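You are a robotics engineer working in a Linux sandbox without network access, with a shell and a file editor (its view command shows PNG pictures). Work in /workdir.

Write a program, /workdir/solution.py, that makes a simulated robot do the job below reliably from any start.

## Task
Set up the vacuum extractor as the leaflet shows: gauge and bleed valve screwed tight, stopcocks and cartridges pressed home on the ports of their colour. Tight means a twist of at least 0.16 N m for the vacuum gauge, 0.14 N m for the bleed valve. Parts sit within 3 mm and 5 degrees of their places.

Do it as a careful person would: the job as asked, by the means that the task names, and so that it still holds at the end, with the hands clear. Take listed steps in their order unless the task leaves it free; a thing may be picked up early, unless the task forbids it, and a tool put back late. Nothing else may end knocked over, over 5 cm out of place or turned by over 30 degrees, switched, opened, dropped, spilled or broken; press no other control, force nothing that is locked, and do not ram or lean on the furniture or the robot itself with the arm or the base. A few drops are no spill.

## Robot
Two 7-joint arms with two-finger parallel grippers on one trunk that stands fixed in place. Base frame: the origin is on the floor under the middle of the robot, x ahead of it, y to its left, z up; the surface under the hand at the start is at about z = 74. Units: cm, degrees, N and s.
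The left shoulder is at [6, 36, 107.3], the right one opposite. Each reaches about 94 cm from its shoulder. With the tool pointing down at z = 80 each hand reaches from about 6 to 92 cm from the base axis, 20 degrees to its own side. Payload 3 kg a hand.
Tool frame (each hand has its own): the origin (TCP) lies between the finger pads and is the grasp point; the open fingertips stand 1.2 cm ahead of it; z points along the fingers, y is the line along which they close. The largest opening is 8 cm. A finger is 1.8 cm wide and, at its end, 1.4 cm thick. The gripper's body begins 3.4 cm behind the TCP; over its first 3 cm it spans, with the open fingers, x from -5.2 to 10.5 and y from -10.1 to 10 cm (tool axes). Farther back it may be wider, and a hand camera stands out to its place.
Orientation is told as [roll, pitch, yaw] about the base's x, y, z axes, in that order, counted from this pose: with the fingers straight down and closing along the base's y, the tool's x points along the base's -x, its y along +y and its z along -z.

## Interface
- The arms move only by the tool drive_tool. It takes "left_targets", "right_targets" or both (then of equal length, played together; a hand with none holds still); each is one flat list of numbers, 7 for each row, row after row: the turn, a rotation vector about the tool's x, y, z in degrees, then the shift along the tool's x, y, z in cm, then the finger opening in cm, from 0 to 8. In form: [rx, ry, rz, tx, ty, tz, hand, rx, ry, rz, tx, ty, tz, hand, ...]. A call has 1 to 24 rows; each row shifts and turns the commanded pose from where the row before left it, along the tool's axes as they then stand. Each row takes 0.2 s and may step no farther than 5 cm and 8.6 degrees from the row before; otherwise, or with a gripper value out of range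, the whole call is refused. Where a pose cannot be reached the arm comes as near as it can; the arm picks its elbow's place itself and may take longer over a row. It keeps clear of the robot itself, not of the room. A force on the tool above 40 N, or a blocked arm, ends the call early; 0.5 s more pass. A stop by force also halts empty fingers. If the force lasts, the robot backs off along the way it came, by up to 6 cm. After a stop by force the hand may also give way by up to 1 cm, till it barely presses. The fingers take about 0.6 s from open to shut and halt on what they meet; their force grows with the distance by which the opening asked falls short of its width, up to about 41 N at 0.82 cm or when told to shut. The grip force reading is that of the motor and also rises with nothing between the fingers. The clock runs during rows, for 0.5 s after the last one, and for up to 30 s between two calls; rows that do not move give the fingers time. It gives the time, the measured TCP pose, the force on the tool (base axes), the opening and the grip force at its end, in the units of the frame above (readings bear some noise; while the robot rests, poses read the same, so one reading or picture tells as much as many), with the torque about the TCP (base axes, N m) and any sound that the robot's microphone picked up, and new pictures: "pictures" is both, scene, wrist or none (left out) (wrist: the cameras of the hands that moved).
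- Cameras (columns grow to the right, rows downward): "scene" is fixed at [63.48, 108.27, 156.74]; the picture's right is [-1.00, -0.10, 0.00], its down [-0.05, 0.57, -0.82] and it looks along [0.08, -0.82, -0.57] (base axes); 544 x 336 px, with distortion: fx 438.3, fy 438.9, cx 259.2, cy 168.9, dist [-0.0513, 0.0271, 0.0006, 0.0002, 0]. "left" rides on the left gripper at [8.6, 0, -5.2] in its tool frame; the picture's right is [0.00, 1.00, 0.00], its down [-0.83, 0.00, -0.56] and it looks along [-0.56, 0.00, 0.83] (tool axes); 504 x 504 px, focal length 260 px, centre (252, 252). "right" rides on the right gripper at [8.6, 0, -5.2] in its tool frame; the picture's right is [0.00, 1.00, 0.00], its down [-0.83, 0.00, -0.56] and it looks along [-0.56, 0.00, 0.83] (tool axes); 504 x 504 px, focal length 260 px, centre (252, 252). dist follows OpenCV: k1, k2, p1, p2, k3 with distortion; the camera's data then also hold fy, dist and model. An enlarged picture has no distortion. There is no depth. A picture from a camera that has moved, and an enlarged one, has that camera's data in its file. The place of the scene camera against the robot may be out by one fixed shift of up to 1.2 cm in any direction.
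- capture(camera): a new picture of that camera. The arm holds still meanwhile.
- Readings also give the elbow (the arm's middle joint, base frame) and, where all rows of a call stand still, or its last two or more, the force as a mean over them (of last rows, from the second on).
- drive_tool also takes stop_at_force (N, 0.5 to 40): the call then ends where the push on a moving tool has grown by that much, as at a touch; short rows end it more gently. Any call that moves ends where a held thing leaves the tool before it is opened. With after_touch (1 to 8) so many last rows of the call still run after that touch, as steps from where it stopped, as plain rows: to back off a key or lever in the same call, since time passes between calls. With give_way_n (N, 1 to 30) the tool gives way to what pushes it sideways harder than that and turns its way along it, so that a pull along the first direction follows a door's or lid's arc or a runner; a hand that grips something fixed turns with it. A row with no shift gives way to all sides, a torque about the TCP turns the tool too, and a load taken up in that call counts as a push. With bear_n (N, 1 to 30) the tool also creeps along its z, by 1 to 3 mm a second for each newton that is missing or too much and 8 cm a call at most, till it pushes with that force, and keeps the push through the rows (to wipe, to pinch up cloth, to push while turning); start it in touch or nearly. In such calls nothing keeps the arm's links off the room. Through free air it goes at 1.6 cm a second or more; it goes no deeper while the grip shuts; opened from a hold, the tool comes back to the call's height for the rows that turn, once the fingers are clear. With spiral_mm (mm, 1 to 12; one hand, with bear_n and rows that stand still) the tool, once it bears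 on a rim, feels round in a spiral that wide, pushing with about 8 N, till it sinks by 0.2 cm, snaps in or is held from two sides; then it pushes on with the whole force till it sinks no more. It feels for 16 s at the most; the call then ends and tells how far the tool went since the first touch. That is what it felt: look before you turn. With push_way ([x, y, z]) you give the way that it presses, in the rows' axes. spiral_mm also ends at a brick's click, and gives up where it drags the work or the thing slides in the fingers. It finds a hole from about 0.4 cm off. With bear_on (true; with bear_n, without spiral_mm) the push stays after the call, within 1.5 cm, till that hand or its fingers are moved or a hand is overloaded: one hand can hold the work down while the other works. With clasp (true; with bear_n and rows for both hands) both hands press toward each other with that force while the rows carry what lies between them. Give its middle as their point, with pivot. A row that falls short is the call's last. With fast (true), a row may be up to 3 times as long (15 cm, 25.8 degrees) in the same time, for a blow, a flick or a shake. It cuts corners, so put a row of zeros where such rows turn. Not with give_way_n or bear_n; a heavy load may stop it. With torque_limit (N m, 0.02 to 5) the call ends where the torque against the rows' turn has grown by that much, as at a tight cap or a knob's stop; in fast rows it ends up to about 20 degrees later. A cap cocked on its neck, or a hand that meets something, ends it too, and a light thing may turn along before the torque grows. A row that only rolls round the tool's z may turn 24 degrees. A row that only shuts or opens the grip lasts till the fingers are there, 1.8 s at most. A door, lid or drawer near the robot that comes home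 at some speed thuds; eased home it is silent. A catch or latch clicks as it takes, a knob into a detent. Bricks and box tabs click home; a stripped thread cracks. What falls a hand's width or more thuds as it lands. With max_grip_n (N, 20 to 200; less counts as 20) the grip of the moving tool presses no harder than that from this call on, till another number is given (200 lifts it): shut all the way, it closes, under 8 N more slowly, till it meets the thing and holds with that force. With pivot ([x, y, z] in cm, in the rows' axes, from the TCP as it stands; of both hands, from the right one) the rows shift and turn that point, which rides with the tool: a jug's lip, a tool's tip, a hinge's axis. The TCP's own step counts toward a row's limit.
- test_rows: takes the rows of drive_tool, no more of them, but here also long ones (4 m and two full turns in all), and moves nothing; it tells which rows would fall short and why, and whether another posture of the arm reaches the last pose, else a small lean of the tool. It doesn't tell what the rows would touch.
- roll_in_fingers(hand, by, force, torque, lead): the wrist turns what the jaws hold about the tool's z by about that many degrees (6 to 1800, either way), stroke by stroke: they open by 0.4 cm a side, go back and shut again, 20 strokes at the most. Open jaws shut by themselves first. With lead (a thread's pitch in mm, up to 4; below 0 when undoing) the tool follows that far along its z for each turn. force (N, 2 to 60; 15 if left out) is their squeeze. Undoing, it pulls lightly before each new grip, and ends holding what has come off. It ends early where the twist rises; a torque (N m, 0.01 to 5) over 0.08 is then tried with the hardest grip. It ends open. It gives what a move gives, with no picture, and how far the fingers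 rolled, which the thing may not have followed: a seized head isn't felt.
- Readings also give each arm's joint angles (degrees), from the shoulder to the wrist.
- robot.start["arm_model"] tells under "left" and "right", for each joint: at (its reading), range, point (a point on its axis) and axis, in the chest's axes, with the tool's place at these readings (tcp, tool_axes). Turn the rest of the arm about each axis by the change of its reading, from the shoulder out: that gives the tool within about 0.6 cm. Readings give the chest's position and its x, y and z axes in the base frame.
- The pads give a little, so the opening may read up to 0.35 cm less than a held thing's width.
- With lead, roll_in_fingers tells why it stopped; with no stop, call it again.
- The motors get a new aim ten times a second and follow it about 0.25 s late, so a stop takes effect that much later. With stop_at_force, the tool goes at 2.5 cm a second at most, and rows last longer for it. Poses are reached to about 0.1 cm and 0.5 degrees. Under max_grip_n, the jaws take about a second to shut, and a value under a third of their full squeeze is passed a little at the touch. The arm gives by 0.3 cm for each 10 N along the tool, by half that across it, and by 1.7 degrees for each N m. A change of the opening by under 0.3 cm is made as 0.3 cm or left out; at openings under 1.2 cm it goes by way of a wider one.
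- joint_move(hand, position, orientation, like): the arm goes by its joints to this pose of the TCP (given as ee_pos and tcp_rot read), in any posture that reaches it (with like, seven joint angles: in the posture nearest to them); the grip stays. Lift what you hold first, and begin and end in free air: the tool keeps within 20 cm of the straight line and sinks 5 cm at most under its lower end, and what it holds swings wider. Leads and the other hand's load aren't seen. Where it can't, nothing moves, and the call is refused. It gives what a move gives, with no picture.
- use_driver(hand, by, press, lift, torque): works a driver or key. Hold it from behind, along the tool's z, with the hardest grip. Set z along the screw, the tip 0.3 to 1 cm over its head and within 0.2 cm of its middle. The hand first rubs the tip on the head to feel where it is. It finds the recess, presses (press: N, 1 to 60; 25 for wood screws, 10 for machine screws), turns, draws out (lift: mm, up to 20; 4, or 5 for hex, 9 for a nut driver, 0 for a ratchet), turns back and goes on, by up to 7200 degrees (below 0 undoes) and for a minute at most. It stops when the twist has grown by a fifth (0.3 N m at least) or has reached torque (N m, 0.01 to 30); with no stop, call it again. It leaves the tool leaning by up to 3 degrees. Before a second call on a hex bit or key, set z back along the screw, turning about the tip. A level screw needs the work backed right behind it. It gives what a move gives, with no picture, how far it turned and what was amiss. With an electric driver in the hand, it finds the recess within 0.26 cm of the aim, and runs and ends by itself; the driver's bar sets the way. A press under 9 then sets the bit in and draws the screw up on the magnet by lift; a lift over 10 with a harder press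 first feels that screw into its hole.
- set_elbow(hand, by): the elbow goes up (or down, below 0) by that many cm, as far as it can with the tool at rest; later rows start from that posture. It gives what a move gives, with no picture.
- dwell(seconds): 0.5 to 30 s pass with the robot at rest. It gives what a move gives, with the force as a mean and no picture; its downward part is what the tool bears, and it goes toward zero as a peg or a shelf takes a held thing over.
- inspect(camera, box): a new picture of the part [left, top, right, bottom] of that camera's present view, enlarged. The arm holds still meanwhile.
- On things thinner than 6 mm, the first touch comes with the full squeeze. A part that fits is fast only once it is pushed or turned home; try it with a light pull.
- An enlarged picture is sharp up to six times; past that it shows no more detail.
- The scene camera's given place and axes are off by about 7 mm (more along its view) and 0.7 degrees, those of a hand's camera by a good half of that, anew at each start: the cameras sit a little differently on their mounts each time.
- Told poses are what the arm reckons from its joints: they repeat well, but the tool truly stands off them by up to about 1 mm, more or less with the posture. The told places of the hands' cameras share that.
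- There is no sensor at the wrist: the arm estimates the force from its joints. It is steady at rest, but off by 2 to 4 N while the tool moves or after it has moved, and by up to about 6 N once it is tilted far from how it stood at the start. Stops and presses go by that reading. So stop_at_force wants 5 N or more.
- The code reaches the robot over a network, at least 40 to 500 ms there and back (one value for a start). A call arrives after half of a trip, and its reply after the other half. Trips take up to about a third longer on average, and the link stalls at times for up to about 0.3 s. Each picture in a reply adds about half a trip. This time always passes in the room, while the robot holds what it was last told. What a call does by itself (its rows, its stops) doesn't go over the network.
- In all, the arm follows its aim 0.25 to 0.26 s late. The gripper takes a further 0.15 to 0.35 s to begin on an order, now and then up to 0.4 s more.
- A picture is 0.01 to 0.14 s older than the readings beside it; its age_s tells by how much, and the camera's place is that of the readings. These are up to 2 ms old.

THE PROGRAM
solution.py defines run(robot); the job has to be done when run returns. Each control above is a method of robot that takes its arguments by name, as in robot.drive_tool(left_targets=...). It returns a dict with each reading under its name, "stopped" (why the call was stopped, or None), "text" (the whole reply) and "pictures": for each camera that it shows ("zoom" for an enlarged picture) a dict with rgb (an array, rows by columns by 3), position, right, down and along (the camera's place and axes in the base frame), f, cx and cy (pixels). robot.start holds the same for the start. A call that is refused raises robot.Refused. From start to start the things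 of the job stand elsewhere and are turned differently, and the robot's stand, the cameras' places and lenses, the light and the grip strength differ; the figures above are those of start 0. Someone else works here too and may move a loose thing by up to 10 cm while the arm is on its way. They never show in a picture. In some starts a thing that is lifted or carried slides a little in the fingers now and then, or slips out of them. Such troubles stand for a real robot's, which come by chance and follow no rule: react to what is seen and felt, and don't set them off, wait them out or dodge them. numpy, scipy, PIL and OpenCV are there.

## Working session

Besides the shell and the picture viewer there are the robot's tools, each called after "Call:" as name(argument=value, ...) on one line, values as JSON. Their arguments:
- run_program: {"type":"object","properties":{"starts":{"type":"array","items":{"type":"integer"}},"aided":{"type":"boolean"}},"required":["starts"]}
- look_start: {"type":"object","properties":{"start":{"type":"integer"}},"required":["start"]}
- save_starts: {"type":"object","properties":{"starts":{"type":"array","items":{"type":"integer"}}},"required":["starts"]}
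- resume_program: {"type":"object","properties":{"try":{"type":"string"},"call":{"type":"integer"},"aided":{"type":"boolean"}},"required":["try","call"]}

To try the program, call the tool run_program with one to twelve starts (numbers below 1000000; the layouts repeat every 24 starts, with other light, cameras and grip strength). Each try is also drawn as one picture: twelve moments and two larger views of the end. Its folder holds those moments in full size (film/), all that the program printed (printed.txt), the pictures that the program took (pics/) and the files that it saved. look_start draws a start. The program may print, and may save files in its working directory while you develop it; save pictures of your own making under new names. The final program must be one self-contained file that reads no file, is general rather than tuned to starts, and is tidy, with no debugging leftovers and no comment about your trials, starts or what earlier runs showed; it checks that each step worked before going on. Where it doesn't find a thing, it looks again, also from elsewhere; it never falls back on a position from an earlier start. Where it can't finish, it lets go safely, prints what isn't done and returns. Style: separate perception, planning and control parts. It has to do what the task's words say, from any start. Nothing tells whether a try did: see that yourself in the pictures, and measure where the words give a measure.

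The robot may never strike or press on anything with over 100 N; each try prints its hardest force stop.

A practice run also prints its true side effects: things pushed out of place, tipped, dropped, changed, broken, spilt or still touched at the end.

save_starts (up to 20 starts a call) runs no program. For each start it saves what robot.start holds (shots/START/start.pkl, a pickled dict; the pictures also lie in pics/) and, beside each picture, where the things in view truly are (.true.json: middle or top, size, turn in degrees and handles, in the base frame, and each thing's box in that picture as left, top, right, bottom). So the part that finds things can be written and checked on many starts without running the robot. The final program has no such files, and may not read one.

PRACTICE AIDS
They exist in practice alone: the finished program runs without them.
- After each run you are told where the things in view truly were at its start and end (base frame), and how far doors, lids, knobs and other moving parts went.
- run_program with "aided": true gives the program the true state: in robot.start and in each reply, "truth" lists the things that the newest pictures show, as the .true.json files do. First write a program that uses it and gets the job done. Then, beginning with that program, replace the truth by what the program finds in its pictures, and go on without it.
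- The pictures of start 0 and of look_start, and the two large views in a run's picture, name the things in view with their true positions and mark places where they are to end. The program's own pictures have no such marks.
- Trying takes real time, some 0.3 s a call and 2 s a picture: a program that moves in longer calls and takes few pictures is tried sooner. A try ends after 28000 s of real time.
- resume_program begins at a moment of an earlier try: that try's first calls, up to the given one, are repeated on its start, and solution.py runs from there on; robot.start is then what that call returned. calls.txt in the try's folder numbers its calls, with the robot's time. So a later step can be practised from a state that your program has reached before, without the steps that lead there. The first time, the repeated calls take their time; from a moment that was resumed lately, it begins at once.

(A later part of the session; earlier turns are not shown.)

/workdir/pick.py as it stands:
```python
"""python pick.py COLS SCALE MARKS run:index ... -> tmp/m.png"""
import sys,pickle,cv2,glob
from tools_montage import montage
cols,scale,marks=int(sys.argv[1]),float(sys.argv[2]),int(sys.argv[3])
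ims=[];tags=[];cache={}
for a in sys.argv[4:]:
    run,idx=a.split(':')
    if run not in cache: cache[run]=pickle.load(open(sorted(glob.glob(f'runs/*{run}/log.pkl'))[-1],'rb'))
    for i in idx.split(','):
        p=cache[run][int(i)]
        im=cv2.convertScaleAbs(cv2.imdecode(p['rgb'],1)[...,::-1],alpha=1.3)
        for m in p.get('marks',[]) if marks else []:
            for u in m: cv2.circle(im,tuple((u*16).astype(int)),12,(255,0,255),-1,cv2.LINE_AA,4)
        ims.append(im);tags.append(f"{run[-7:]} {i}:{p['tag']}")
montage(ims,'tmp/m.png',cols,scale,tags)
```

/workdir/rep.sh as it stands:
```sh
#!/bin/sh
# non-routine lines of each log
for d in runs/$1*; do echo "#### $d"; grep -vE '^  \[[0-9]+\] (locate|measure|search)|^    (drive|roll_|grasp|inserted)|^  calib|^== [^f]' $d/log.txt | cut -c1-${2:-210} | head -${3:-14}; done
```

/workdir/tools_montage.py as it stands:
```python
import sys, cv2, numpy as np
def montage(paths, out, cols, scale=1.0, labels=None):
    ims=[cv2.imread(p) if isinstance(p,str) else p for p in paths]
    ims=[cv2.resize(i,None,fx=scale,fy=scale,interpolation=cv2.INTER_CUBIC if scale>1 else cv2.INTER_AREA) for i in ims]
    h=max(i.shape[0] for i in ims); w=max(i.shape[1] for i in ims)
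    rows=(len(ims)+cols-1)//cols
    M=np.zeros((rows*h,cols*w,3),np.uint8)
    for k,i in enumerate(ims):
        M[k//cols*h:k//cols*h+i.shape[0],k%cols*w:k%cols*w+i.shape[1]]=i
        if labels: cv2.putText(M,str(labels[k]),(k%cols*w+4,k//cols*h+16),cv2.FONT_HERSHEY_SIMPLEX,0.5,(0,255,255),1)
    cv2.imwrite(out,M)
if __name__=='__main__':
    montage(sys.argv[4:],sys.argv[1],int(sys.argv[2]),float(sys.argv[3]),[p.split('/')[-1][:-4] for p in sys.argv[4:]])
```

Call:
run_program(starts=[142,143,144,145,146,147,148,149,150,151,152,153])

```text
start 142: the program ran to its end; ended at 608 s after 205 calls; force stops 0; side effects: none; picture: runs/037_start142/film.png
truly, at the start (base frame, cm): extractor tank middle [75.7, 4.8, 79.8], turned -68.0 degrees; collection rack middle [58.2, 30.5, 79.0], turned -90.0 degrees; collection tube middle [84.2, 39.6, 79.3], turned -91.0 degrees; collection tube middle [84.1, 35.1, 79.3], turned -91.0 degrees; collection tube middle [84.1, 30.6, 79.3], turned -91.0 degrees; collection tube middle [84.0, 26.1, 79.3], turned -91.0 degrees; extractor lid middle [58.8, -21.1, 76.6], turned -95.0 degrees; vacuum gauge middle [70.7, 37.4, 76.5], turned -63.0 degrees; bleed valve middle [73.5, 32.1, 76.4], turned -63.0 degrees; red stopcock middle [76.3, -26.7, 76.3], turned -60.0 degrees; yellow stopcock middle [71.9, -18.9, 76.3], turned -60.0 degrees; green stopcock middle [78.6, -30.6, 76.3], turned -60.0 degrees; blue stopcock middle [74.1, -22.8, 76.3], turned -60.0 degrees; red extraction cartridge middle [86.9, -19.0, 78.2], turned -98.0 degrees; yellow extraction cartridge middle [85.7, -27.9, 78.2], turned -98.0 degrees; green extraction cartridge middle [87.5, -14.5, 78.2], turned -98.0 degrees
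truly, at the end (base frame, cm): extractor tank middle [67.9, 4.9, 79.8], turned -70.0 degrees; collection rack middle [68.1, 4.9, 80.0], turned -70.0 degrees; collection tube middle [67.1, 7.6, 80.2], turned -89.0 degrees; collection tube middle [69.1, 2.2, 80.2], turned -140.0 degrees; collection tube middle [65.8, 11.1, 80.2], turned -91.0 degrees; collection tube middle [70.4, -1.4, 80.2], turned -81.0 degrees; extractor lid middle [57.2, -21.7, 76.6], turned -56.0 degrees; vacuum gauge middle [70.7, 37.4, 76.5], turned -63.0 degrees; bleed valve middle [73.5, 32.1, 76.4], turned -63.0 degrees; red stopcock middle [76.3, -26.7, 76.3], turned -60.0 degrees; yellow stopcock middle [70.0, -17.7, 75.4], turned 176.0 degrees; green stopcock middle [78.6, -30.6, 76.3], turned -60.0 degrees; blue stopcock middle [74.1, -22.8, 76.3], turned -60.0 degrees; red extraction cartridge middle [86.9, -19.0, 78.2], turned -98.0 degrees; yellow extraction cartridge middle [85.7, -27.9, 78.2], turned -98.0 degrees; green extraction cartridge middle [87.5, -14.5, 78.2], turned -98.0 degrees

start 143: the program ran to its end; ended at 815 s after 340 calls; force stops 0; side effects: none; picture: runs/037_start143/film.png
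truly, at the start (base frame, cm): extractor tank middle [79.2, 4.8, 79.8], turned -63.0 degrees; collection rack middle [59.6, 36.7, 79.0], turned -98.0 degrees; collection tube middle [81.5, 43.1, 79.3], turned -75.0 degrees; collection tube middle [82.6, 38.8, 79.3], turned -75.0 degrees; collection tube middle [83.8, 34.4, 79.3], turned -75.0 degrees; collection tube middle [84.9, 30.1, 79.3], turned -75.0 degrees; extractor lid middle [62.3, -27.2, 76.6], turned -79.0 degrees; vacuum gauge middle [69.8, 29.6, 76.5], turned -74.0 degrees; bleed valve middle [71.4, 23.9, 76.4], turned -74.0 degrees; red stopcock middle [74.5, -24.4, 76.3], turned -79.0 degrees; yellow stopcock middle [72.7, -15.6, 76.3], turned -79.0 degrees; green stopcock middle [75.4, -28.9, 76.3], turned -79.0 degrees; blue stopcock middle [73.6, -20.0, 76.3], turned -79.0 degrees; red extraction cartridge middle [87.4, -19.7, 78.2], turned -113.0 degrees; yellow extraction cartridge middle [83.9, -28.0, 78.2], turned -113.0 degrees; green extraction cartridge middle [89.1, -15.5, 78.2], turned -113.0 degrees
truly, at the end (base frame, cm): extractor tank middle [68.1, 4.9, 79.8], turned -70.0 degrees; collection rack middle [68.2, 4.8, 80.0], turned -70.0 degrees; collection tube middle [67.2, 7.5, 80.2], turned -50.0 degrees; collection tube middle [69.2, 2.2, 80.2], turned -54.0 degrees; collection tube middle [65.9, 11.0, 80.2], turned -41.0 degrees; collection tube middle [70.4, -1.4, 80.2], turned -60.0 degrees; extractor lid middle [68.0, 4.9, 85.9], turned -70.0 degrees; vacuum gauge middle [64.5, 14.7, 89.4], turned -68.0 degrees; bleed valve middle [71.6, -4.8, 89.3], turned -60.0 degrees; red stopcock middle [65.4, 11.0, 88.7], turned -70.0 degrees; yellow stopcock middle [66.7,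 7.4, 88.7], turned -69.0 degrees; green stopcock middle [68.6, 2.2, 88.7], turned -70.0 degrees; blue stopcock middle [69.9, -1.4, 88.7], turned -69.0 degrees; red extraction cartridge middle [65.8, 11.1, 93.3], turned -80.0 degrees; yellow extraction cartridge middle [67.1, 7.6, 93.2], turned -90.0 degrees; green extraction cartridge middle [69.0, 2.3, 93.3], turned -100.0 degrees

start 144: the program ran to its end; ended at 1070 s after 416 calls; force stops 0; side effects: none; picture: runs/037_start144/film.png
truly, at the start (base frame, cm): extractor tank middle [70.6, 3.4, 79.8], turned -91.0 degrees; collection rack middle [58.7, 30.0, 79.0], turned -90.0 degrees; collection tube middle [85.8, 34.3, 79.3], turned -120.0 degrees; collection tube middle [83.5, 30.4, 79.3], turned -120.0 degrees; collection tube middle [81.2, 26.5, 79.3], turned -120.0 degrees; collection tube middle [79.0, 22.6, 79.3], turned -120.0 degrees; extractor lid middle [63.3, -29.2, 76.6], turned -83.0 degrees; vacuum gauge middle [68.9, 35.7, 76.5], turned -78.0 degrees; bleed valve middle [70.2, 29.9, 76.4], turned -78.0 degrees; red stopcock middle [74.2, -26.9, 76.3], turned -90.0 degrees; yellow stopcock middle [74.2, -17.9, 76.3], turned -90.0 degrees; green stopcock middle [74.2, -31.4, 76.3], turned -90.0 degrees; blue stopcock middle [74.2, -22.4, 76.3], turned -90.0 degrees; red extraction cartridge middle [83.2, -18.5, 78.2], turned -80.0 degrees; yellow extraction cartridge middle [84.8, -27.3, 78.2], turned -80.0 degrees; green extraction cartridge middle [82.4, -14.1, 78.2], turned -80.0 degrees
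truly, at the end (base frame, cm): extractor tank middle [68.9, 2.0, 79.8], turned -90.0 degrees; collection rack middle [69.0, 2.1, 80.0], turned -90.0 degrees; collection tube middle [69.0, 4.8, 80.2], turned -100.0 degrees; collection tube middle [69.0, -0.7, 80.2], turned -100.0 degrees; collection tube middle [69.0, 8.7, 80.2], turned -90.0 degrees; collection tube middle [69.1, -4.5, 80.2], turned -101.0 degrees; extractor lid middle [69.0, 2.0, 85.9], turned -90.0 degrees; vacuum gauge middle [68.9, 12.4, 89.4], turned -88.0 degrees; bleed valve middle [69.0, -8.4, 89.3], turned -65.0 degrees; red stopcock middle [68.5, 8.6, 88.7], turned -90.0 degrees; yellow stopcock middle [68.6, 4.8, 88.7], turned -90.0 degrees; green stopcock middle [68.6, -0.8, 88.7], turned -90.0 degrees; blue stopcock middle [68.6, -4.6, 88.7], turned -89.0 degrees; red extraction cartridge middle [68.9, 8.6, 93.2], turned -80.0 degrees; yellow extraction cartridge middle [68.9, 4.8, 93.3], turned -99.0 degrees; green extraction cartridge middle [69.0, -0.8, 93.2], turned -169.0 degrees

start 145: the program ran to its end; ended at 971 s after 342 calls; force stops 0; side effects: none; picture: runs/037_start145/film.png
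truly, at the start (base frame, cm): extractor tank middle [78.9, 7.4, 79.8], turned -98.0 degrees; collection rack middle [60.9, 24.0, 79.0], turned -87.0 degrees; collection tube middle [81.1, 39.4, 79.3], turned -58.0 degrees; collection tube middle [83.5, 35.6, 79.3], turned -58.0 degrees; collection tube middle [85.8, 31.7, 79.3], turned -58.0 degrees; collection tube middle [88.2, 27.9, 79.3], turned -58.0 degrees; extractor lid middle [58.5, -18.9, 76.6], turned -89.0 degrees; vacuum gauge middle [69.3, 25.7, 76.5], turned -95.0 degrees; bleed valve middle [68.7, 19.7, 76.4], turned -95.0 degrees; red stopcock middle [72.9, -17.5, 76.3], turned -66.0 degrees; yellow stopcock middle [69.2, -9.3, 76.3], turned -66.0 degrees; green stopcock middle [74.8, -21.6, 76.3], turned -66.0 degrees; blue stopcock middle [71.1, -13.4, 76.3], turned -66.0 degrees; red extraction cartridge middle [83.7, -19.6, 78.2], turned -81.0 degrees; yellow extraction cartridge middle [85.1, -28.5, 78.2], turned -81.0 degrees; green extraction cartridge middle [82.9, -15.2, 78.2], turned -81.0 degrees
truly, at the end (base frame, cm): extractor tank middle [60.0, 8.0, 79.8], turned -80.0 degrees; collection rack middle [60.1, 8.0, 80.0], turned -80.0 degrees; collection tube middle [59.6, 10.7, 80.2], turned -120.0 degrees; collection tube middle [60.5, 5.3, 80.2], turned -40.0 degrees; collection tube middle [58.9, 14.5, 80.2], turned -29.0 degrees; collection tube middle [61.3, 1.5, 80.2], turned -30.0 degrees; extractor lid middle [60.0, 8.0, 85.9], turned -79.0 degrees; vacuum gauge middle [58.1, 18.2, 89.4], turned -80.0 degrees; bleed valve middle [61.9, -2.2, 89.3], turned -20.0 degrees; red stopcock middle [58.5, 14.4, 88.7], turned -79.0 degrees; yellow stopcock middle [59.2, 10.7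, 88.7], turned -79.0 degrees; green stopcock middle [60.2, 5.2, 88.7], turned -79.0 degrees; blue stopcock middle [60.9, 1.4, 88.7], turned -79.0 degrees; red extraction cartridge middle [58.9, 14.5, 93.4], turned -80.0 degrees; yellow extraction cartridge middle [59.5, 10.8, 93.3], turned -149.0 degrees; green extraction cartridge middle [60.6, 5.2, 93.3], turned 170.0 degrees

start 146: the program ran to its end; ended at 771 s after 342 calls; force stops 0; side effects: none; picture: runs/037_start146/film.png
truly, at the start (base frame, cm): extractor tank middle [76.0, 5.0, 79.8], turned -115.0 degrees; collection rack middle [60.4, 33.6, 79.0], turned -76.0 degrees; collection tube middle [80.1, 40.6, 79.3], turned -75.0 degrees; collection tube middle [81.2, 36.2, 79.3], turned -75.0 degrees; collection tube middle [82.3, 31.9, 79.3], turned -75.0 degrees; collection tube middle [83.5, 27.5, 79.3], turned -75.0 degrees; extractor lid middle [64.5, -24.3, 76.6], turned -94.0 degrees; vacuum gauge middle [70.1, 28.2, 76.5], turned -86.0 degrees; bleed valve middle [70.6, 22.2, 76.4], turned -86.0 degrees; red stopcock middle [74.6, -20.0, 76.3], turned -93.0 degrees; yellow stopcock middle [75.1, -11.0, 76.3], turned -93.0 degrees; green stopcock middle [74.4, -24.5, 76.3], turned -93.0 degrees; blue stopcock middle [74.9, -15.5, 76.3], turned -93.0 degrees; red extraction cartridge middle [84.1, -16.7, 78.2], turned -68.0 degrees; yellow extraction cartridge middle [87.5, -25.1, 78.2], turned -68.0 degrees; green extraction cartridge middle [82.3, -12.6, 78.2], turned -68.0 degrees
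truly, at the end (base frame, cm): extractor tank middle [63.9, 4.0, 79.8], turned -110.0 degrees; collection rack middle [64.1, 4.0, 80.0], turned -110.0 degrees; collection tube middle [65.0, 6.7, 80.2], turned -90.0 degrees; collection tube middle [63.2, 1.4, 80.2], turned -90.0 degrees; collection tube middle [66.4, 10.2, 80.2], turned -80.0 degrees; collection tube middle [61.9, -2.2, 80.2], turned -81.0 degrees; extractor lid middle [64.0, 4.0, 85.9], turned -110.0 degrees; vacuum gauge middle [67.5, 13.8, 89.4], turned -109.0 degrees; bleed valve middle [60.4, -5.8, 89.3], turned -61.0 degrees; red stopcock middle [65.9, 10.4, 88.7], turned -110.0 degrees; yellow stopcock middle [64.6, 6.8, 88.7], turned -110.0 degrees; green stopcock middle [62.7, 1.5, 88.7], turned -110.0 degrees; blue stopcock middle [61.4, -2.1, 88.7], turned -109.0 degrees; red extraction cartridge middle [66.2, 10.2, 93.2], turned -70.0 degrees; yellow extraction cartridge middle [64.9, 6.7, 93.3], turned 0.0 degrees; green extraction cartridge middle [63.0, 1.4, 93.2], turned 170.0 degrees

start 147: the program ran to its end; ended at 817 s after 341 calls; force stops 0; side effects: none; picture: runs/037_start147/film.png
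truly, at the start (base frame, cm): extractor tank middle [74.7, 7.0, 79.8], turned -58.0 degrees; collection rack middle [61.7, 39.4, 79.0], turned -92.0 degrees; collection tube middle [85.0, 39.9, 79.3], turned -95.0 degrees; collection tube middle [84.6, 35.4, 79.3], turned -95.0 degrees; collection tube middle [84.1, 30.9, 79.3], turned -95.0 degrees; collection tube middle [83.7, 26.4, 79.3], turned -95.0 degrees; extractor lid middle [59.0, -20.7, 76.6], turned -94.0 degrees; vacuum gauge middle [70.7, 31.5, 76.5], turned -68.0 degrees; bleed valve middle [72.9, 25.9, 76.4], turned -68.0 degrees; red stopcock middle [72.8, -17.6, 76.3], turned -102.0 degrees; yellow stopcock middle [74.6, -8.8, 76.3], turned -102.0 degrees; green stopcock middle [71.8, -22.0, 76.3], turned -102.0 degrees; blue stopcock middle [73.7, -13.2, 76.3], turned -102.0 degrees; red extraction cartridge middle [81.4, -18.3, 78.2], turned -82.0 degrees; yellow extraction cartridge middle [82.6, -27.2, 78.2], turned -82.0 degrees; green extraction cartridge middle [80.8, -13.8, 78.2], turned -82.0 degrees
truly, at the end (base frame, cm): extractor tank middle [64.8, 9.8, 79.8], turned -70.0 degrees; collection rack middle [64.8, 9.8, 80.0], turned -70.0 degrees; collection tube middle [63.8, 12.4, 80.2], turned -1.0 degrees; collection tube middle [65.7, 7.2, 80.2], turned -70.0 degrees; collection tube middle [62.5, 16.1, 80.2], turned -60.0 degrees; collection tube middle [66.9, 3.7, 80.2], turned -60.0 degrees; extractor lid middle [64.8, 9.8, 85.9], turned -70.0 degrees; vacuum gauge middle [61.3, 19.5, 89.4], turned -68.0 degrees; bleed valve middle [68.4, 0.0, 89.3], turned -29.0 degrees; red stopcock middle [62.2, 15.8, 88.7], turned -70.0 degrees; yellow stopcock middle [63.5, 12.3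, 88.7], turned -69.0 degrees; green stopcock middle [65.4, 7.0, 88.7], turned -71.0 degrees; blue stopcock middle [66.7, 3.4, 88.7], turned -70.0 degrees; red extraction cartridge middle [62.5, 16.0, 93.3], turned -40.0 degrees; yellow extraction cartridge middle [63.9, 12.4, 93.2], turned -60.0 degrees; green extraction cartridge middle [65.8, 7.1, 93.2], turned -80.0 degrees

start 148: the program ran to its end; ended at 896 s after 348 calls; force stops 0; side effects: none; picture: runs/037_start148/film.png
truly, at the start (base frame, cm): extractor tank middle [78.1, 3.1, 79.8], turned -73.0 degrees; collection rack middle [59.2, 29.4, 79.0], turned -85.0 degrees; collection tube middle [84.1, 36.0, 79.3], turned -95.0 degrees; collection tube middle [83.7, 31.6, 79.3], turned -95.0 degrees; collection tube middle [83.3, 27.1, 79.3], turned -95.0 degrees; collection tube middle [82.9, 22.6, 79.3], turned -95.0 degrees; extractor lid middle [59.4, -25.9, 76.6], turned -85.0 degrees; vacuum gauge middle [70.4, 34.5, 76.5], turned -107.0 degrees; bleed valve middle [68.7, 28.7, 76.4], turned -107.0 degrees; red stopcock middle [70.6, -27.8, 76.3], turned -90.0 degrees; yellow stopcock middle [70.7, -18.8, 76.3], turned -90.0 degrees; green stopcock middle [70.6, -32.3, 76.3], turned -90.0 degrees; blue stopcock middle [70.7, -23.3, 76.3], turned -90.0 degrees; red extraction cartridge middle [81.7, -23.7, 78.2], turned -63.0 degrees; yellow extraction cartridge middle [85.8, -31.7, 78.2], turned -63.0 degrees; green extraction cartridge middle [79.7, -19.7, 78.2], turned -63.0 degrees
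truly, at the end (base frame, cm): extractor tank middle [68.9, 2.0, 79.8], turned -90.0 degrees; collection rack middle [69.0, 2.1, 80.0], turned -90.0 degrees; collection tube middle [69.0, 4.9, 80.2], turned -79.0 degrees; collection tube middle [69.0, -0.7, 80.2], turned -79.0 degrees; collection tube middle [68.9, 8.8, 80.2], turned -69.0 degrees; collection tube middle [69.0, -4.4, 80.2], turned -69.0 degrees; extractor lid middle [68.8, 2.1, 85.9], turned -90.0 degrees; vacuum gauge middle [68.8, 12.5, 89.4], turned -87.0 degrees; bleed valve middle [68.9, -8.3, 89.3], turned -110.0 degrees; red stopcock middle [68.4, 8.7, 88.7], turned -89.0 degrees; yellow stopcock middle [68.4, 4.9, 88.7], turned -89.0 degrees; green stopcock middle [68.5, -0.7, 88.7], turned -90.0 degrees; blue stopcock middle [68.5, -4.5, 88.7], turned -89.0 degrees; red extraction cartridge middle [68.8, 8.7, 93.3], turned 0.0 degrees; yellow extraction cartridge middle [68.8, 4.9, 93.3], turned -100.0 degrees; green extraction cartridge middle [68.9, -0.7, 93.3], turned -59.0 degrees

start 149: the program ran to its end; ended at 799 s after 341 calls; force stops 0; side effects: none; picture: runs/037_start149/film.png
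truly, at the start (base frame, cm): extractor tank middle [75.8, 5.1, 79.8], turned -62.0 degrees; collection rack middle [59.5, 25.7, 79.0], turned -89.0 degrees; collection tube middle [80.2, 37.6, 79.3], turned -82.0 degrees; collection tube middle [80.9, 33.2, 79.3], turned -82.0 degrees; collection tube middle [81.5, 28.7, 79.3], turned -82.0 degrees; collection tube middle [82.1, 24.2, 79.3], turned -82.0 degrees; extractor lid middle [63.9, -23.8, 76.6], turned -82.0 degrees; vacuum gauge middle [73.9, 37.3, 76.5], turned -97.0 degrees; bleed valve middle [73.2, 31.4, 76.4], turned -97.0 degrees; red stopcock middle [75.6, -22.3, 76.3], turned -99.0 degrees; yellow stopcock middle [77.1, -13.4, 76.3], turned -99.0 degrees; green stopcock middle [74.9, -26.7, 76.3], turned -99.0 degrees; blue stopcock middle [76.3, -17.9, 76.3], turned -99.0 degrees; red extraction cartridge middle [85.1, -16.0, 78.2], turned -100.0 degrees; yellow extraction cartridge middle [83.6, -24.8, 78.2], turned -100.0 degrees; green extraction cartridge middle [85.9, -11.5, 78.2], turned -100.0 degrees
truly, at the end (base frame, cm): extractor tank middle [65.8, 4.0, 79.8], turned -110.0 degrees; collection rack middle [65.8, 4.0, 80.0], turned -110.0 degrees; collection tube middle [66.8, 6.6, 80.2], turned -92.0 degrees; collection tube middle [64.9, 1.3, 80.2], turned -91.0 degrees; collection tube middle [68.1, 10.2, 80.2], turned -81.0 degrees; collection tube middle [63.5, -2.2, 80.2], turned -81.0 degrees; extractor lid middle [65.7, 4.0, 85.9], turned -110.0 degrees; vacuum gauge middle [69.3, 13.8, 89.4], turned -110.0 degrees; bleed valve middle [62.2, -5.8, 89.3], turned -100.0 degrees; red stopcock middle [67.6, 10.3, 88.7], turned -110.0 degrees; yellow stopcock middle [66.3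, 6.7, 88.7], turned -109.0 degrees; green stopcock middle [64.4, 1.5, 88.7], turned -110.0 degrees; blue stopcock middle [63.1, -2.1, 88.7], turned -109.0 degrees; red extraction cartridge middle [68.0, 10.2, 93.2], turned -90.0 degrees; yellow extraction cartridge middle [66.7, 6.6, 93.3], turned -100.0 degrees; green extraction cartridge middle [64.8, 1.4, 93.4], turned 160.0 degrees

start 150: the program ran to its end; ended at 862 s after 373 calls; force stops 0; side effects: none; picture: runs/037_start150/film.png
truly, at the start (base frame, cm): extractor tank middle [76.0, 6.8, 79.8], turned -103.0 degrees; collection rack middle [59.4, 33.3, 79.0], turned -84.0 degrees; collection tube middle [86.0, 42.9, 79.3], turned -95.0 degrees; collection tube middle [85.6, 38.5, 79.3], turned -95.0 degrees; collection tube middle [85.3, 34.0, 79.3], turned -95.0 degrees; collection tube middle [84.9, 29.5, 79.3], turned -95.0 degrees; extractor lid middle [58.9, -22.3, 76.6], turned -93.0 degrees; vacuum gauge middle [72.3, 29.2, 76.5], turned -92.0 degrees; bleed valve middle [72.1, 23.2, 76.4], turned -92.0 degrees; red stopcock middle [74.9, -26.8, 76.3], turned -86.0 degrees; yellow stopcock middle [74.2, -17.9, 76.3], turned -86.0 degrees; green stopcock middle [75.2, -31.3, 76.3], turned -86.0 degrees; blue stopcock middle [74.5, -22.4, 76.3], turned -86.0 degrees; red extraction cartridge middle [86.8, -16.5, 78.2], turned -107.0 degrees; yellow extraction cartridge middle [84.2, -25.1, 78.2], turned -107.0 degrees; green extraction cartridge middle [88.1, -12.2, 78.2], turned -107.0 degrees
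truly, at the end (base frame, cm): extractor tank middle [58.8, 3.5, 79.8], turned -69.0 degrees; collection rack middle [59.0, 3.5, 80.0], turned -69.0 degrees; collection tube middle [58.0, 6.1, 80.2], turned -48.0 degrees; collection tube middle [60.1, 0.9, 80.2], turned -58.0 degrees; collection tube middle [56.6, 9.6, 80.2], turned -79.0 degrees; collection tube middle [61.5, -2.6, 80.2], turned -79.0 degrees; extractor lid middle [58.8, 3.5, 85.9], turned -68.0 degrees; vacuum gauge middle [55.0, 13.2, 89.4], turned -69.0 degrees; bleed valve middle [62.6, -6.1, 89.3], turned -88.0 degrees; yellow stopcock middle [57.4, 6.0, 88.7], turned -68.0 degrees; green stopcock middle [59.4, 0.8, 88.7], turned -69.0 degrees; blue stopcock middle [60.8, -2.8, 88.7], turned -68.0 degrees; red extraction cartridge middle [56.4, 9.7, 93.3], turned -79.0 degrees; yellow extraction cartridge middle [57.7, 6.1, 93.2], turned -79.0 degrees; green extraction cartridge middle [59.8, 0.9, 93.3], turned 52.0 degrees; blue extraction cartridge middle [61.2, -2.6, 93.2], turned 141.0 degrees

start 151: the program ran to its end; ended at 876 s after 343 calls; force stops 0; side effects: none; picture: runs/037_start151/film.png
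truly, at the start (base frame, cm): extractor tank middle [70.0, 5.6, 79.8], turned -66.0 degrees; collection rack middle [66.4, 33.0, 79.0], turned -90.0 degrees; collection tube middle [86.3, 34.1, 79.3], turned -93.0 degrees; collection tube middle [86.1, 29.6, 79.3], turned -93.0 degrees; collection tube middle [85.9, 25.1, 79.3], turned -93.0 degrees; collection tube middle [85.6, 20.6, 79.3], turned -93.0 degrees; extractor lid middle [60.4, -23.7, 76.6], turned -94.0 degrees; vacuum gauge middle [74.4, 31.1, 76.5], turned -63.0 degrees; bleed valve middle [77.1, 25.7, 76.4], turned -63.0 degrees; red stopcock middle [74.3, -23.4, 76.3], turned -64.0 degrees; yellow stopcock middle [70.4, -15.3, 76.3], turned -64.0 degrees; green stopcock middle [76.3, -27.5, 76.3], turned -64.0 degrees; blue stopcock middle [72.4, -19.3, 76.3], turned -64.0 degrees; red extraction cartridge middle [82.4, -19.6, 78.2], turned -91.0 degrees; yellow extraction cartridge middle [82.2, -28.6, 78.2], turned -91.0 degrees; green extraction cartridge middle [82.4, -15.1, 78.2], turned -91.0 degrees
truly, at the end (base frame, cm): extractor tank middle [67.6, 5.9, 79.8], turned -70.0 degrees; collection rack middle [67.6, 6.0, 80.0], turned -70.0 degrees; collection tube middle [66.7, 8.6, 80.2], turned -20.0 degrees; collection tube middle [68.6, 3.4, 80.2], turned -120.0 degrees; collection tube middle [65.4, 12.1, 80.2], turned -30.0 degrees; collection tube middle [70.0, -0.2, 80.2], turned -19.0 degrees; extractor lid middle [67.6, 5.9, 85.9], turned -70.0 degrees; vacuum gauge middle [64.0, 15.6, 89.4], turned -69.0 degrees; bleed valve middle [71.2, -3.9, 89.3], turned -29.0 degrees; red stopcock middle [64.9, 11.9, 88.7], turned -70.0 degrees; yellow stopcock middle [66.3, 8.4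, 88.7], turned -70.0 degrees; green stopcock middle [68.2, 3.1, 88.7], turned -69.0 degrees; blue stopcock middle [69.5, -0.4, 88.7], turned -69.0 degrees; red extraction cartridge middle [65.3, 12.1, 93.3], turned -69.0 degrees; yellow extraction cartridge middle [66.6, 8.5, 93.2], turned -69.0 degrees; green extraction cartridge middle [68.6, 3.3, 93.3], turned -140.0 degrees

start 152: the program ran to its end; ended at 941 s after 345 calls; force stops 0; side effects: none; picture: runs/037_start152/film.png
truly, at the start (base frame, cm): extractor tank middle [76.8, 2.2, 79.8], turned -73.0 degrees; collection rack middle [60.1, 36.4, 79.0], turned -99.0 degrees; collection tube middle [84.9, 41.5, 79.3], turned -98.0 degrees; collection tube middle [84.3, 37.0, 79.3], turned -98.0 degrees; collection tube middle [83.7, 32.6, 79.3], turned -98.0 degrees; collection tube middle [83.1, 28.1, 79.3], turned -98.0 degrees; extractor lid middle [63.0, -28.0, 76.6], turned -98.0 degrees; vacuum gauge middle [70.7, 35.8, 76.5], turned -65.0 degrees; bleed valve middle [73.2, 30.3, 76.4], turned -65.0 degrees; red stopcock middle [73.8, -27.4, 76.3], turned -85.0 degrees; yellow stopcock middle [72.9, -18.5, 76.3], turned -85.0 degrees; green stopcock middle [74.2, -31.9, 76.3], turned -85.0 degrees; blue stopcock middle [73.4, -22.9, 76.3], turned -85.0 degrees; red extraction cartridge middle [82.2, -20.0, 78.2], turned -69.0 degrees; yellow extraction cartridge middle [85.3, -28.5, 78.2], turned -69.0 degrees; green extraction cartridge middle [80.6, -15.8, 78.2], turned -69.0 degrees
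truly, at the end (base frame, cm): extractor tank middle [67.9, 4.9, 79.8], turned -70.0 degrees; collection rack middle [67.9, 4.9, 80.0], turned -70.0 degrees; collection tube middle [67.0, 7.6, 80.2], turned -10.0 degrees; collection tube middle [68.8, 2.4, 80.2], turned -70.0 degrees; collection tube middle [65.6, 11.2, 80.2], turned -59.0 degrees; collection tube middle [70.2, -1.2, 80.2], turned -60.0 degrees; extractor lid middle [68.0, 4.9, 85.9], turned -70.0 degrees; vacuum gauge middle [64.5, 14.7, 89.4], turned -68.0 degrees; bleed valve middle [71.5, -4.9, 89.3], turned -60.0 degrees; red stopcock middle [65.4, 11.0, 88.7], turned -70.0 degrees; yellow stopcock middle [66.7, 7.4, 88.7], turned -71.0 degrees; green stopcock middle [68.6, 2.1, 88.7], turned -71.0 degrees; blue stopcock middle [69.9, -1.4, 88.7], turned -69.0 degrees; red extraction cartridge middle [65.7, 11.1, 93.2], turned -40.0 degrees; yellow extraction cartridge middle [67.0, 7.5, 93.2], turned -90.0 degrees; green extraction cartridge middle [69.0, 2.3, 93.2], turned -69.0 degrees

start 153: the program ran to its end; ended at 791 s after 340 calls; force stops 0; side effects: none; picture: runs/037_start153/film.png
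truly, at the start (base frame, cm): extractor tank middle [71.8, 8.3, 79.8], turned -118.0 degrees; collection rack middle [58.9, 35.3, 79.0], turned -90.0 degrees; collection tube middle [83.0, 44.2, 79.3], turned -105.0 degrees; collection tube middle [81.8, 39.8, 79.3], turned -105.0 degrees; collection tube middle [80.7, 35.5, 79.3], turned -105.0 degrees; collection tube middle [79.5, 31.1, 79.3], turned -105.0 degrees; extractor lid middle [58.1, -25.1, 76.6], turned -92.0 degrees; vacuum gauge middle [68.2, 34.0, 76.5], turned -99.0 degrees; bleed valve middle [67.3, 28.1, 76.4], turned -99.0 degrees; red stopcock middle [71.1, -22.2, 76.3], turned -93.0 degrees; yellow stopcock middle [71.6, -13.2, 76.3], turned -93.0 degrees; green stopcock middle [70.9, -26.7, 76.3], turned -93.0 degrees; blue stopcock middle [71.3, -17.7, 76.3], turned -93.0 degrees; red extraction cartridge middle [80.0, -14.1, 78.2], turned -72.0 degrees; yellow extraction cartridge middle [82.8, -22.7, 78.2], turned -72.0 degrees; green extraction cartridge middle [78.6, -9.9, 78.2], turned -72.0 degrees
truly, at the end (base frame, cm): extractor tank middle [67.9, 5.1, 79.8], turned -79.0 degrees; collection rack middle [68.0, 5.1, 80.0], turned -79.0 degrees; collection tube middle [67.5, 7.8, 80.2], turned -159.0 degrees; collection tube middle [68.5, 2.4, 80.2], turned -160.0 degrees; collection tube middle [66.7, 11.6, 80.2], turned -44.0 degrees; collection tube middle [69.1, -1.4, 80.2], turned -37.0 degrees; extractor lid middle [67.9, 5.0, 85.9], turned -79.0 degrees; vacuum gauge middle [66.0, 15.3, 89.4], turned -79.0 degrees; bleed valve middle [69.8, -5.2, 89.3], turned -99.0 degrees; red stopcock middle [66.3, 11.4, 88.7], turned -79.0 degrees; yellow stopcock middle [67.0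, 7.7, 88.7], turned -79.0 degrees; green stopcock middle [68.0, 2.2, 88.7], turned -80.0 degrees; blue stopcock middle [68.7, -1.5, 88.7], turned -79.0 degrees; red extraction cartridge middle [66.7, 11.5, 93.3], turned -30.0 degrees; yellow extraction cartridge middle [67.4, 7.8, 93.3], turned -70.0 degrees; green extraction cartridge middle [68.4, 2.3, 93.3], turned -109.0 degrees
```

```bash
cd /workdir && ./rep.sh 037 170 10
```

```text
#### runs/037_start142
the lid stopped 1.2 cm short of its seat
the lid stopped 1.5 cm short of its seat
the lid does not go in
  lay right [ 60.  -30.   79.1] [-17.  10.   0.  60.] (59.60 -30.72 74.15 | dir 89 tilt 0.9) cpu 2
== find lid call 168 t 394 real 686 cpu 53
  lost at (59.71 -30.78 74.39 | yaw -27.96 tilt 1.13)
  FOUND lid on None mid [ 60.  -30.4  76.6] (60.04 -30.43 74.00 | dir -0 tilt 0.0) truth 
the lid slipped in the fingers
== find lid call 185 t 438 real 744 cpu 60
  lost at (67.10 -10.69 87.30 | yaw -48.54 tilt 0.12)
#### runs/037_start143
DONE
#### runs/037_start144
the red stopcock slipped in the fingers
== find red stopcock call 203 t 584 real 991 cpu 54
  lost at (74.29 -25.25 87.17 | yaw -89.98 tilt 0.03)
  [61] perched red stopcock 0.06 (74.94 -26.90 74.58 | yaw -89.79 tilt 0.07) off [ 0.33 -0.   -0.04]
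  [63] telltales red stopcock [[70.5, -29.2, 75.0]]
  [64] settle red stopcock True (71.00 -27.10 74.57 | dir -100 tilt 91.3) [(0.42, 91, np.float64(-0.32)), (0.42, 91, np.float64(-0.1)), (0.42, 91, np.float64(-0.11))]
  FOUND red stopcock on None mid [ 70.7 -28.8  74.5] (71.00 -27.10 74.57 | dir -100 tilt 91.3) truth 
  rescue right lean [ 0.  0.  0. 48.] hold [0.84 0.33 3.42] axis in tool [ 0.85 -0.52  0.02] 2.5 cpu 3
  lay right [ 60.  -39.   75.6] [  0.   0.   0. -60.] (61.87 -42.46 74.83 | dir 118 tilt 90.3) cpu 1
== find red stopcock call 232 t 692 real 1175 cpu 100
#### runs/037_start145
DONE
#### runs/037_start146
DONE
#### runs/037_start147
DONE
#### runs/037_start148
the left hand met something on its way
DONE
#### runs/037_start149
DONE
#### runs/037_start150
the tank has been moved
the rack does not go in
  lay left [60.  42.  83.5] [  0.   0.   0. -60.] (59.91 41.96 74.09 | dir -21 tilt 0.4) cpu 2
== find rack call 65 t 142 real 239 cpu 28
  lost at (60.03 42.11 74.04 | yaw -149.42 tilt 0.39)
  FOUND rack on None mid [60.  42.3 79. ] (60.05 42.26 74.00 | dir -0 tilt 0.0) truth 
the tank has been moved
DONE
#### runs/037_start151
DONE
#### runs/037_start152
DONE
#### runs/037_start153
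DONE
```

```bash
cd /workdir && sed -n '/== lid/,$p' runs/037_start142/log.txt | cut -c1-230
```

```text
== lid call 131 t 304 real 515 cpu 43
== tank call 131 t 304 real 515 cpu 43
  [41] locate lid 0.89 (58.78 -21.11 73.96 | yaw -94.76 tilt 0.02) change [-0.01 -0.03 -0.02] rot [-0.    0.    0.05] 
  [42] measure lid 0.83 (58.80 -21.10 73.98 | yaw -94.75 tilt 0.14) change [-0.02  0.02  0.02] rot [-0.12  0.02  0.01] 
    grasp lid o 6.86 call 139
  [43] locate tank 0.53 (67.92 5.03 74.08 | yaw -70.07 tilt 0.02) change [-0.02 -0.08  0.03] rot [-0.02  0.02 -0.21] 
  [44] measure_held lid 0.31 (67.60 4.99 87.20 | yaw -69.13 tilt 2.28) change [0.25 0.07 0.59] rot [ 0.4  -2.44 -0.73] 
    drive {'stop_at_force': 10}  call 148 t 347.5 [68.39, 5.1, 89.85] [0.8, 2.3, 18.8] F [-0.3, -0.2, 0.8] Tz 0.05 o 6.8 30.5 row 3 (right hand): touch 
    drive {'stop_at_force': 16}  call 149 t 349.8 [68.36, 5.12, 89.84] [0.2, 2.8, 18.7] F [-0.6, -0.4, 1.9] Tz 0.07 o 6.8 30.2 row 7 (right hand): touch 
    inserted tank (0.05 -0.09 3.38 | yaw -0.05 tilt 0.18) lean 3 yaw 19 o 6.8
the lid stopped 1.2 cm short of its seat
  [45] locate tank 0.53 (67.89 5.02 74.08 | yaw -70.26 tilt 0.00) change [ 0.   -0.03 -0.01] rot [-0.02 -0.01 -0.19] 
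  [46] measure_held lid 0.36 (69.00 5.36 88.06 | yaw -69.54 tilt 16.24) change [-1.11 -0.05 -0.32] rot [  0.1  -16.43  -0.78] 
    inserted tank (0.16 -0.52 2.91 | yaw -0.16 tilt 1.99) lean 17 yaw 18 o 6.8
the lid stopped 1.5 cm short of its seat
the lid does not go in
  lay right [ 60.  -30.   79.1] [-17.  10.   0.  60.] (59.60 -30.72 74.15 | dir 89 tilt 0.9) cpu 2
    drive {'stop_at_force': 6}  call 166 t 390.2 [60.1, -30.03, 79.34] [-0.2, 20.2, 60.0] F [-2.3, -0.7, -2.0] Tz -0.13 o 6.78 29.5 row 7 (right hand): touch 
== find lid call 168 t 394 real 686 cpu 53
  lost at (59.71 -30.78 74.39 | yaw -27.96 tilt 1.13)
  [47] search 0.87 (60.04 -30.43 73.75 | yaw -23.73 tilt 0.04) next 0.64
  FOUND lid on None mid [ 60.  -30.4  76.6] (60.04 -30.43 74.00 | dir -0 tilt 0.0) truth 
== tank call 172 t 404 real 703 cpu 57
  [48] locate lid 0.71 (59.97 -30.46 73.93 | yaw -23.35 tilt 0.02) change [-0.05 -0.05 -0.07] rot [-0.01 -0.01  0.38] 
  [49] measure lid 0.56 (59.98 -30.47 73.91 | yaw -23.14 tilt 0.19) change [ 0.02 -0.01 -0.02] rot [-0.09 -0.15  0.21] 
    grasp lid o 6.86 call 179
    drive {}  call 181 t 429.0 [67.16, -10.69, 92.01] [0.2, 0.5, 41.5] F [0.1, 0.0, -0.7] Tz 0.05 o 0.42 0.1 row 12 (right hand): the held thing left the tool 
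the lid slipped in the fingers
== find lid call 185 t 438 real 744 cpu 60
  lost at (67.10 -10.69 87.30 | yaw -48.54 tilt 0.12)
  [50] search 0.36 (69.67 5.71 73.97 | yaw -72.09 tilt 0.00) next 0.36
  [51] askew [(0.38, [69.4, 4.5, 80.6], -78, 29), (0.34, [57.2, -21.7, 76.3], -57, 3)]
  [53] search 0.33 (57.16 -21.34 73.85 | yaw -56.13 tilt 0.02) next 0.32
  [54] askew [(0.38, [57.1, -21.5, 76.2], -56, 2), (0.34, [67.5, 4.1, 77.5], -72, 15)]
  [56] search 0.43 (68.27 6.74 74.18 | yaw -70.31 tilt 0.00) next 0.35
  [57] askew [(0.32, [57.1, -21.6, 75.7], -57, 2), (0.32, [67.8, 4.8, 82.9], -71, 22)]
  [59] search 0.44 (67.41 6.28 73.98 | yaw -70.12 tilt 0.01) next 0.32
  [60] askew [(0.34, [63.1, -12.1, 81.8], -32, 44), (0.33, [63.2, -10.1, 83.4], -33, 45)]
  NOT FOUND lid on None mid [ 67.1 -10.7  89.9] (67.10 -10.69 87.30 | dir 73 tilt 0.1) truth 
e, step in J.steps: step()
                               ~~~~^^
  File "solution.py", line 1982, in fit_lid
    self.install(self.the("lid"), self.the("tank"), frame(0, 0, TANK_RIM - LID_UNDERSIDE))
    ~~~~~~~~~~~~^^^^^^^^^^^^^^^^^^^^^^^^^^^^^^^^^^^^^^^^^^^^^^^^^^^^^^^^^^^^^^^^^^^^^^^^^^
  File "solution.py", line 2157, in _in
    mark(self, str(part)); _inst(self, part, *a); DONE.append(part)
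                           ~~~~~^^^^^^^^^^^^^^^^
  File "solution.py", line 1906, in install
    self.make_ready(part, seat)
    ~~~~~~~~~~~~~~~^^^^^^^^^^^^
  File "solution.py", line 1926, in make_ready
    self.find(part, seat)
    ~~~~~~~~~^^^^^^^^^^^^
  File "solution.py", line 2100, in _f
    try: _find(self, part, seat)
         ~~~~~^^^^^^^^^^^^^^^^^^
  File "solution.py", line 1633, in find
    raise Impasse(f"the {part} is not to be found")
<run_path>.Impasse: the lid is not to be found

end call 202 t 572.8 [62.02, 44.96, 108.88] [0.1, 14.7, -60.2] F [-1.1, 0.4, -0.7] Tz 0.04 o 2.52 0.0  
end call 203 t 572.8 [52.05, -41.96, 110.01] [-0.3, 0.0, 30.2] F [-0.7, 1.5, 0.6] Tz 0.01 o 7.95 0.1  
== end call 205 t 608 real 1160 cpu 292
```

```bash
cd /workdir && sed -n '/== rack/,/== tube/p' runs/037_start150/log.txt | cut -c1-200; sed -n '/== red stopcock/,/== yellow stopcock/p' runs/037_start144/log.txt | cut -c1-200
```

```text
== rack call 30 t 76 real 136 cpu 22
== tank call 30 t 76 real 136 cpu 22
  [9] locate tank 0.78 (76.03 6.86 73.97 | yaw -103.13 tilt 0.03) change [ 0.05 -0.03 -0.05] rot [ 0.04  0.02 -0.34] 
  [10] locate tank 0.78 (76.05 6.85 73.99 | yaw -103.10 tilt 0.04) change [0.01 0.01 0.03] rot [0.   0.   0.03] 
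    grasp tank o 0.59 call 36
  [11] locate tank 0.76 (68.02 5.05 74.01 | yaw -79.66 tilt 0.03) change [-0.05  0.03 -0.01] rot [0.02 0.01 0.34] 
  [12] locate rack 0.85 (59.51 33.42 74.00 | yaw -84.43 tilt 0.02) change [-0.05  0.01  0.  ] rot [ 0.02 -0.04 -0.03] 
  [13] measure rack 0.81 (59.54 33.43 74.00 | yaw -84.43 tilt 0.13) change [-0.01  0.03  0.  ] rot [ 0.02 -0.11  0.01] 
    grasp rack o 1.33 call 51
  [14] locate tank 0.02 (68.05 4.84 74.00 | yaw -80.34 tilt 0.01) change [ 0.22 -0.02 -0.  ] rot [-0.03 -0.01 -0.68] 
  [15] search 0.05 (69.17 7.85 74.00 | yaw -75.35 tilt 0.00) next 0.05
  [16] search 0.50 (71.71 9.35 74.00 | yaw 178.67 tilt 0.00) next 0.34
the tank has been moved
the rack does not go in
  lay left [60.  42.  83.5] [  0.   0.   0. -60.] (59.91 41.96 74.09 | dir -21 tilt 0.4) cpu 2
    drive {'stop_at_force': 6}  call 63 t 138.5 [60.09, 42.11, 83.44] [0.3, 0.1, -59.7] F [0.0, 0.7, 0.0] Tz 0.17 o 1.33 31.9 row 7 (left hand): touch 
== find rack call 65 t 142 real 239 cpu 28
  lost at (60.03 42.11 74.04 | yaw -149.42 tilt 0.39)
  [17] search 0.78 (60.05 42.26 74.02 | yaw -149.44 tilt 0.03) next 0.42
  FOUND rack on None mid [60.  42.3 79. ] (60.05 42.26 74.00 | dir -0 tilt 0.0) truth 
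== tank call 69 t 150 real 254 cpu 32
  [18] locate tank 0.04 (72.94 10.04 74.00 | yaw 3.36 tilt 0.00) change [1.21 0.72 0.  ] rot [-0.    0.    4.68] 
  [19] search 0.57 (58.94 3.51 73.88 | yaw -69.04 tilt 0.06) next 0.23
the tank has been moved
== tank call 73 t 163 real 269 cpu 35
  [20] locate rack 0.79 (60.10 42.27 74.02 | yaw -149.46 tilt 0.02) change [-0.05  0.02  0.02] rot [-0.01 -0.02 -0.01] 
  [21] measure rack 0.75 (60.10 42.26 74.03 | yaw -149.46 tilt 0.16) change [0.   0.   0.01] rot [-0.09 -0.11 -0.  ] 
    grasp rack o 1.36 call 80
  [22] locate tank 0.69 (58.92 3.62 74.01 | yaw -68.57 tilt 0.01) change [-0.1   0.02  0.01] rot [ 0.01 -0.01  0.47] 
  [23] measure_held rack 0.70 (58.93 3.82 87.63 | yaw -68.66 tilt 0.22) change [-0.1   0.17  0.05] rot [ 0.06  0.2  -0.  ] 
    drive {'stop_at_force': 8}  call 89 t 199.3 [58.97, 3.47, 84.38] [-0.1, -0.4, 21.2] F [-1.3, -0.3, 1.3] Tz 0.33 o 1.36 32.0 row 21 (left hand): touch 
    inserted tank (0.07 0.15 -0.00 | yaw -0.19 tilt 0.26) lean 0 yaw 21 o 1.36
  [24] measure_seated rack 0.60 (59.06 3.57 75.01 | yaw -68.58 tilt 0.15) change [ 0.1   0.12 -0.  ] rot [-0.03 -0.14 -0.01] 
== tube call 92 t 203 real 339 cpu 40
== red stopcock call 190 t 559 real 947 cpu 53
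  [58] locate stopcock holder 0.78 (74.61 -24.67 73.99 | yaw -89.77 tilt 0.01) change [ 0.02  0.03 -0.01] rot [-0.02  0.02 -0.03] 
  [59] measure red stopcock 0.78 (74.59 -26.91 74.63 | yaw -89.98 tilt 0.03) change [-0.01 -0.03  0.01] rot [ 0.01  0.02 -0.21] red
    grasp red stopcock o 1.01 call 197
    drive {}  call 199 t 576.2 [74.27, -25.3, 91.34] [-0.1, -0.1, 89.9] F [-0.5, -0.4, 0.2] Tz 0.0 o 0.0 20.1 row 5 (right hand): the held thing left the tool thud
the red stopcock slipped in the fingers
== find red stopcock call 203 t 584 real 991 cpu 54
  lost at (74.29 -25.25 87.17 | yaw -89.98 tilt 0.03)
  [60] locate stopcock holder 0.60 (74.60 -24.65 73.99 | yaw -89.76 tilt 0.02) change [-0.03 -0.01 -0.  ] rot [ 0.02 -0.01  0.01] 
  [61] perched red stopcock 0.06 (74.94 -26.90 74.58 | yaw -89.79 tilt 0.07) off [ 0.33 -0.   -0.04]
  [63] telltales red stopcock [[70.5, -29.2, 75.0]]
  [64] settle red stopcock True (71.00 -27.10 74.57 | dir -100 tilt 91.3) [(0.42, 91, np.float64(-0.32)), (0.42, 91, np.float64(-0.1)), (0.42, 91, np.float64(-0.11))]
  FOUND red stopcock on None mid [ 70.7 -28.8  74.5] (71.00 -27.10 74.57 | dir -100 tilt 91.3) truth 
  rescue right lean [ 0.  0.  0. 48.] hold [0.84 0.33 3.42] axis in tool [ 0.85 -0.52  0.02] 2.5 cpu 3
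  [66] measure red stopcock 0.68 (71.01 -27.08 74.58 | yaw -14.04 tilt 90.92) change [-0.02 -0.01  0.01] rot [-12.61  -9.93   0.13] red
    grasp red stopcock o 1.08 call 225
  [67] measure_held red stopcock 0.87 (72.79 -27.53 78.59 | yaw -43.16 tilt 89.68) change [-0.82 -1.61 -0.04] rot [-13.58   4.79  32.74] 
  lay right [ 60.  -39.   75.6] [  0.   0.   0. -60.] (61.87 -42.46 74.83 | dir 118 tilt 90.3) cpu 1
    drive {'stop_at_force': 6}  call 230 t 688.5 [59.97, -39.0, 75.36] [-0.1, 0.0, -60.3] F [-0.5, 1.3, 1.7] Tz -0.03 o 1.08 29.0 row 7 (right hand): touch 
== find red stopcock call 232 t 692 real 1175 cpu 100
  lost at (61.82 -42.47 74.61 | yaw -152.45 tilt 90.28)
  [68] telltales red stopcock [[60.8, -40.5, 75.0]]
  [69] settle red stopcock True (61.84 -42.47 74.59 | dir 118 tilt 90.0) [(0.47, 90, np.float64(-0.02)), (0.47, 90, np.float64(-0.02)), (0.44, 90, np.float64(-0.01))]
  FOUND red stopcock on None mid [ 61.  -40.9  74.6] (61.84 -42.47 74.59 | dir 118 tilt 90.0) truth 
  rescue right lean [-46. -25.  -0. 118.] hold [ 1.05 -0.11  3.16] axis in tool [-0.62 -0.   -0.79] 2.75 cpu 1
  [71] measure red stopcock 0.45 (61.87 -42.49 74.60 | yaw 28.29 tilt 89.97) change [-0.02  0.03  0.01] rot [-2.000e-02 -3.605e+01  2.000e-01] red
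    grasp red stopcock o 1.87 call 247
  [72] measure_held red stopcock 0.61 (61.81 -42.53 78.71 | yaw -153.25 tilt 90.01) change [0.16 0.07 0.01] rot [ 82.8    2.   106.08] 
  [73] measure_held red stopcock 0.61 (74.70 -26.94 77.50 | yaw -164.85 tilt 1.01) change [-0.02 -0.06  0.01] rot [-27.26  -1.49 -35.53] 
  [74] measure_seat stopcock holder 0.51 (74.62 -24.71 73.98 | yaw -89.71 tilt 0.01) change [ 0.06  0.02 -0.  ] rot [-0.01  0.01  0.05] 
    drive {'stop_at_force': 6}  call 254 t 781.5 [73.74, -27.16, 77.79] [-1.3, -38.0, 39.2] F [2.7, 0.0, -1.4] Tz 0.09 o 1.87 29.2 row 3 (right hand): touch 
    inserted stopcock holder (0.02 -0.03 -0.06 | yaw -0.44 tilt 0.20) lean 38 yaw 39 o 1.87
== find red stopcock call 256 t 785 real 1340 cpu 145
  lost at (74.62 -26.93 74.55 | yaw 149.85 tilt 0.20)
  [75] locate stopcock holder 0.79 (74.61 -24.69 73.99 | yaw -89.53 tilt 0.01) change [-0.02 -0.01  0.01] rot [-0.01 -0.01  0.18] 
  [76] perched red stopcock 0.65 (74.68 -26.94 74.61 | yaw -161.22 tilt 0.25) off [ 0.06  0.   -0.01]
  FOUND red stopcock on stopcock holder mid [ 74.7 -26.9  76.4] (74.68 -26.94 74.61 | dir -61 tilt 0.2) truth 
  [78] locate stopcock holder 0.74 (74.61 -24.66 73.97 | yaw -89.55 tilt 0.00) change [-0.03  0.   -0.02] rot [ 0.01  0.01 -0.01] 
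  [79] measure red stopcock 0.82 (74.66 -26.90 74.60 | yaw -161.34 tilt 0.07) change [ 0.02 -0.01  0.01] rot [ 0.2  -0.   -0.11] red
    grasp red stopcock o 1.01 call 271
  [80] locate tank 0.87 (68.80 2.07 73.97 | yaw -89.69 tilt 0.01) change [-0.12 -0.07 -0.05] rot [ 0.02 -0.   -0.86] 
  [81] measure_held red stopcock 0.75 (68.64 8.52 89.68 | yaw -89.37 tilt 0.85) change [0.03 0.06 0.03] rot [-1.    0.02  0.53] 
  [82] measure_seat lid 0.84 (68.84 2.07 83.28 | yaw -89.70 tilt 0.00) change [0.01 0.01 0.  ] rot [ 0.   -0.    0.04] 
    drive {'stop_at_force': 8}  call 278 t 831.3 [68.79, 8.73, 91.11] [-0.9, -0.2, 90.5] F [-1.1, -1.6, 0.1] Tz 0.0 o 1.01 28.4 row 4 (right hand): touch 
    inserted lid (-0.01 -0.01 0.07 | yaw -0.17 tilt 0.16) lean 1 yaw 90 o 1.01
    drive {'stop_at_force': 20}  call 279 t 833.8 [68.8, 8.8, 90.97] [-0.9, -0.2, 90.5] F [-0.7, -1.5, -0.3] Tz 0.0 o 1.01 28.9 row 9 (right hand): touch snap
  [83] measure_seated red stopcock 0.75 (68.80 8.66 86.92 | yaw -89.79 tilt 0.10) change [ 0.01 -0.   -0.  ] rot [-0.04  0.09 -0.09] 
== yellow stopcock call 283 t 838 real 1441 cpu 153
```

```bash
cd /workdir && python pick.py 3 0.85 1 037_start142:43,44,46,49,53,54
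```

```text
(no output)
```

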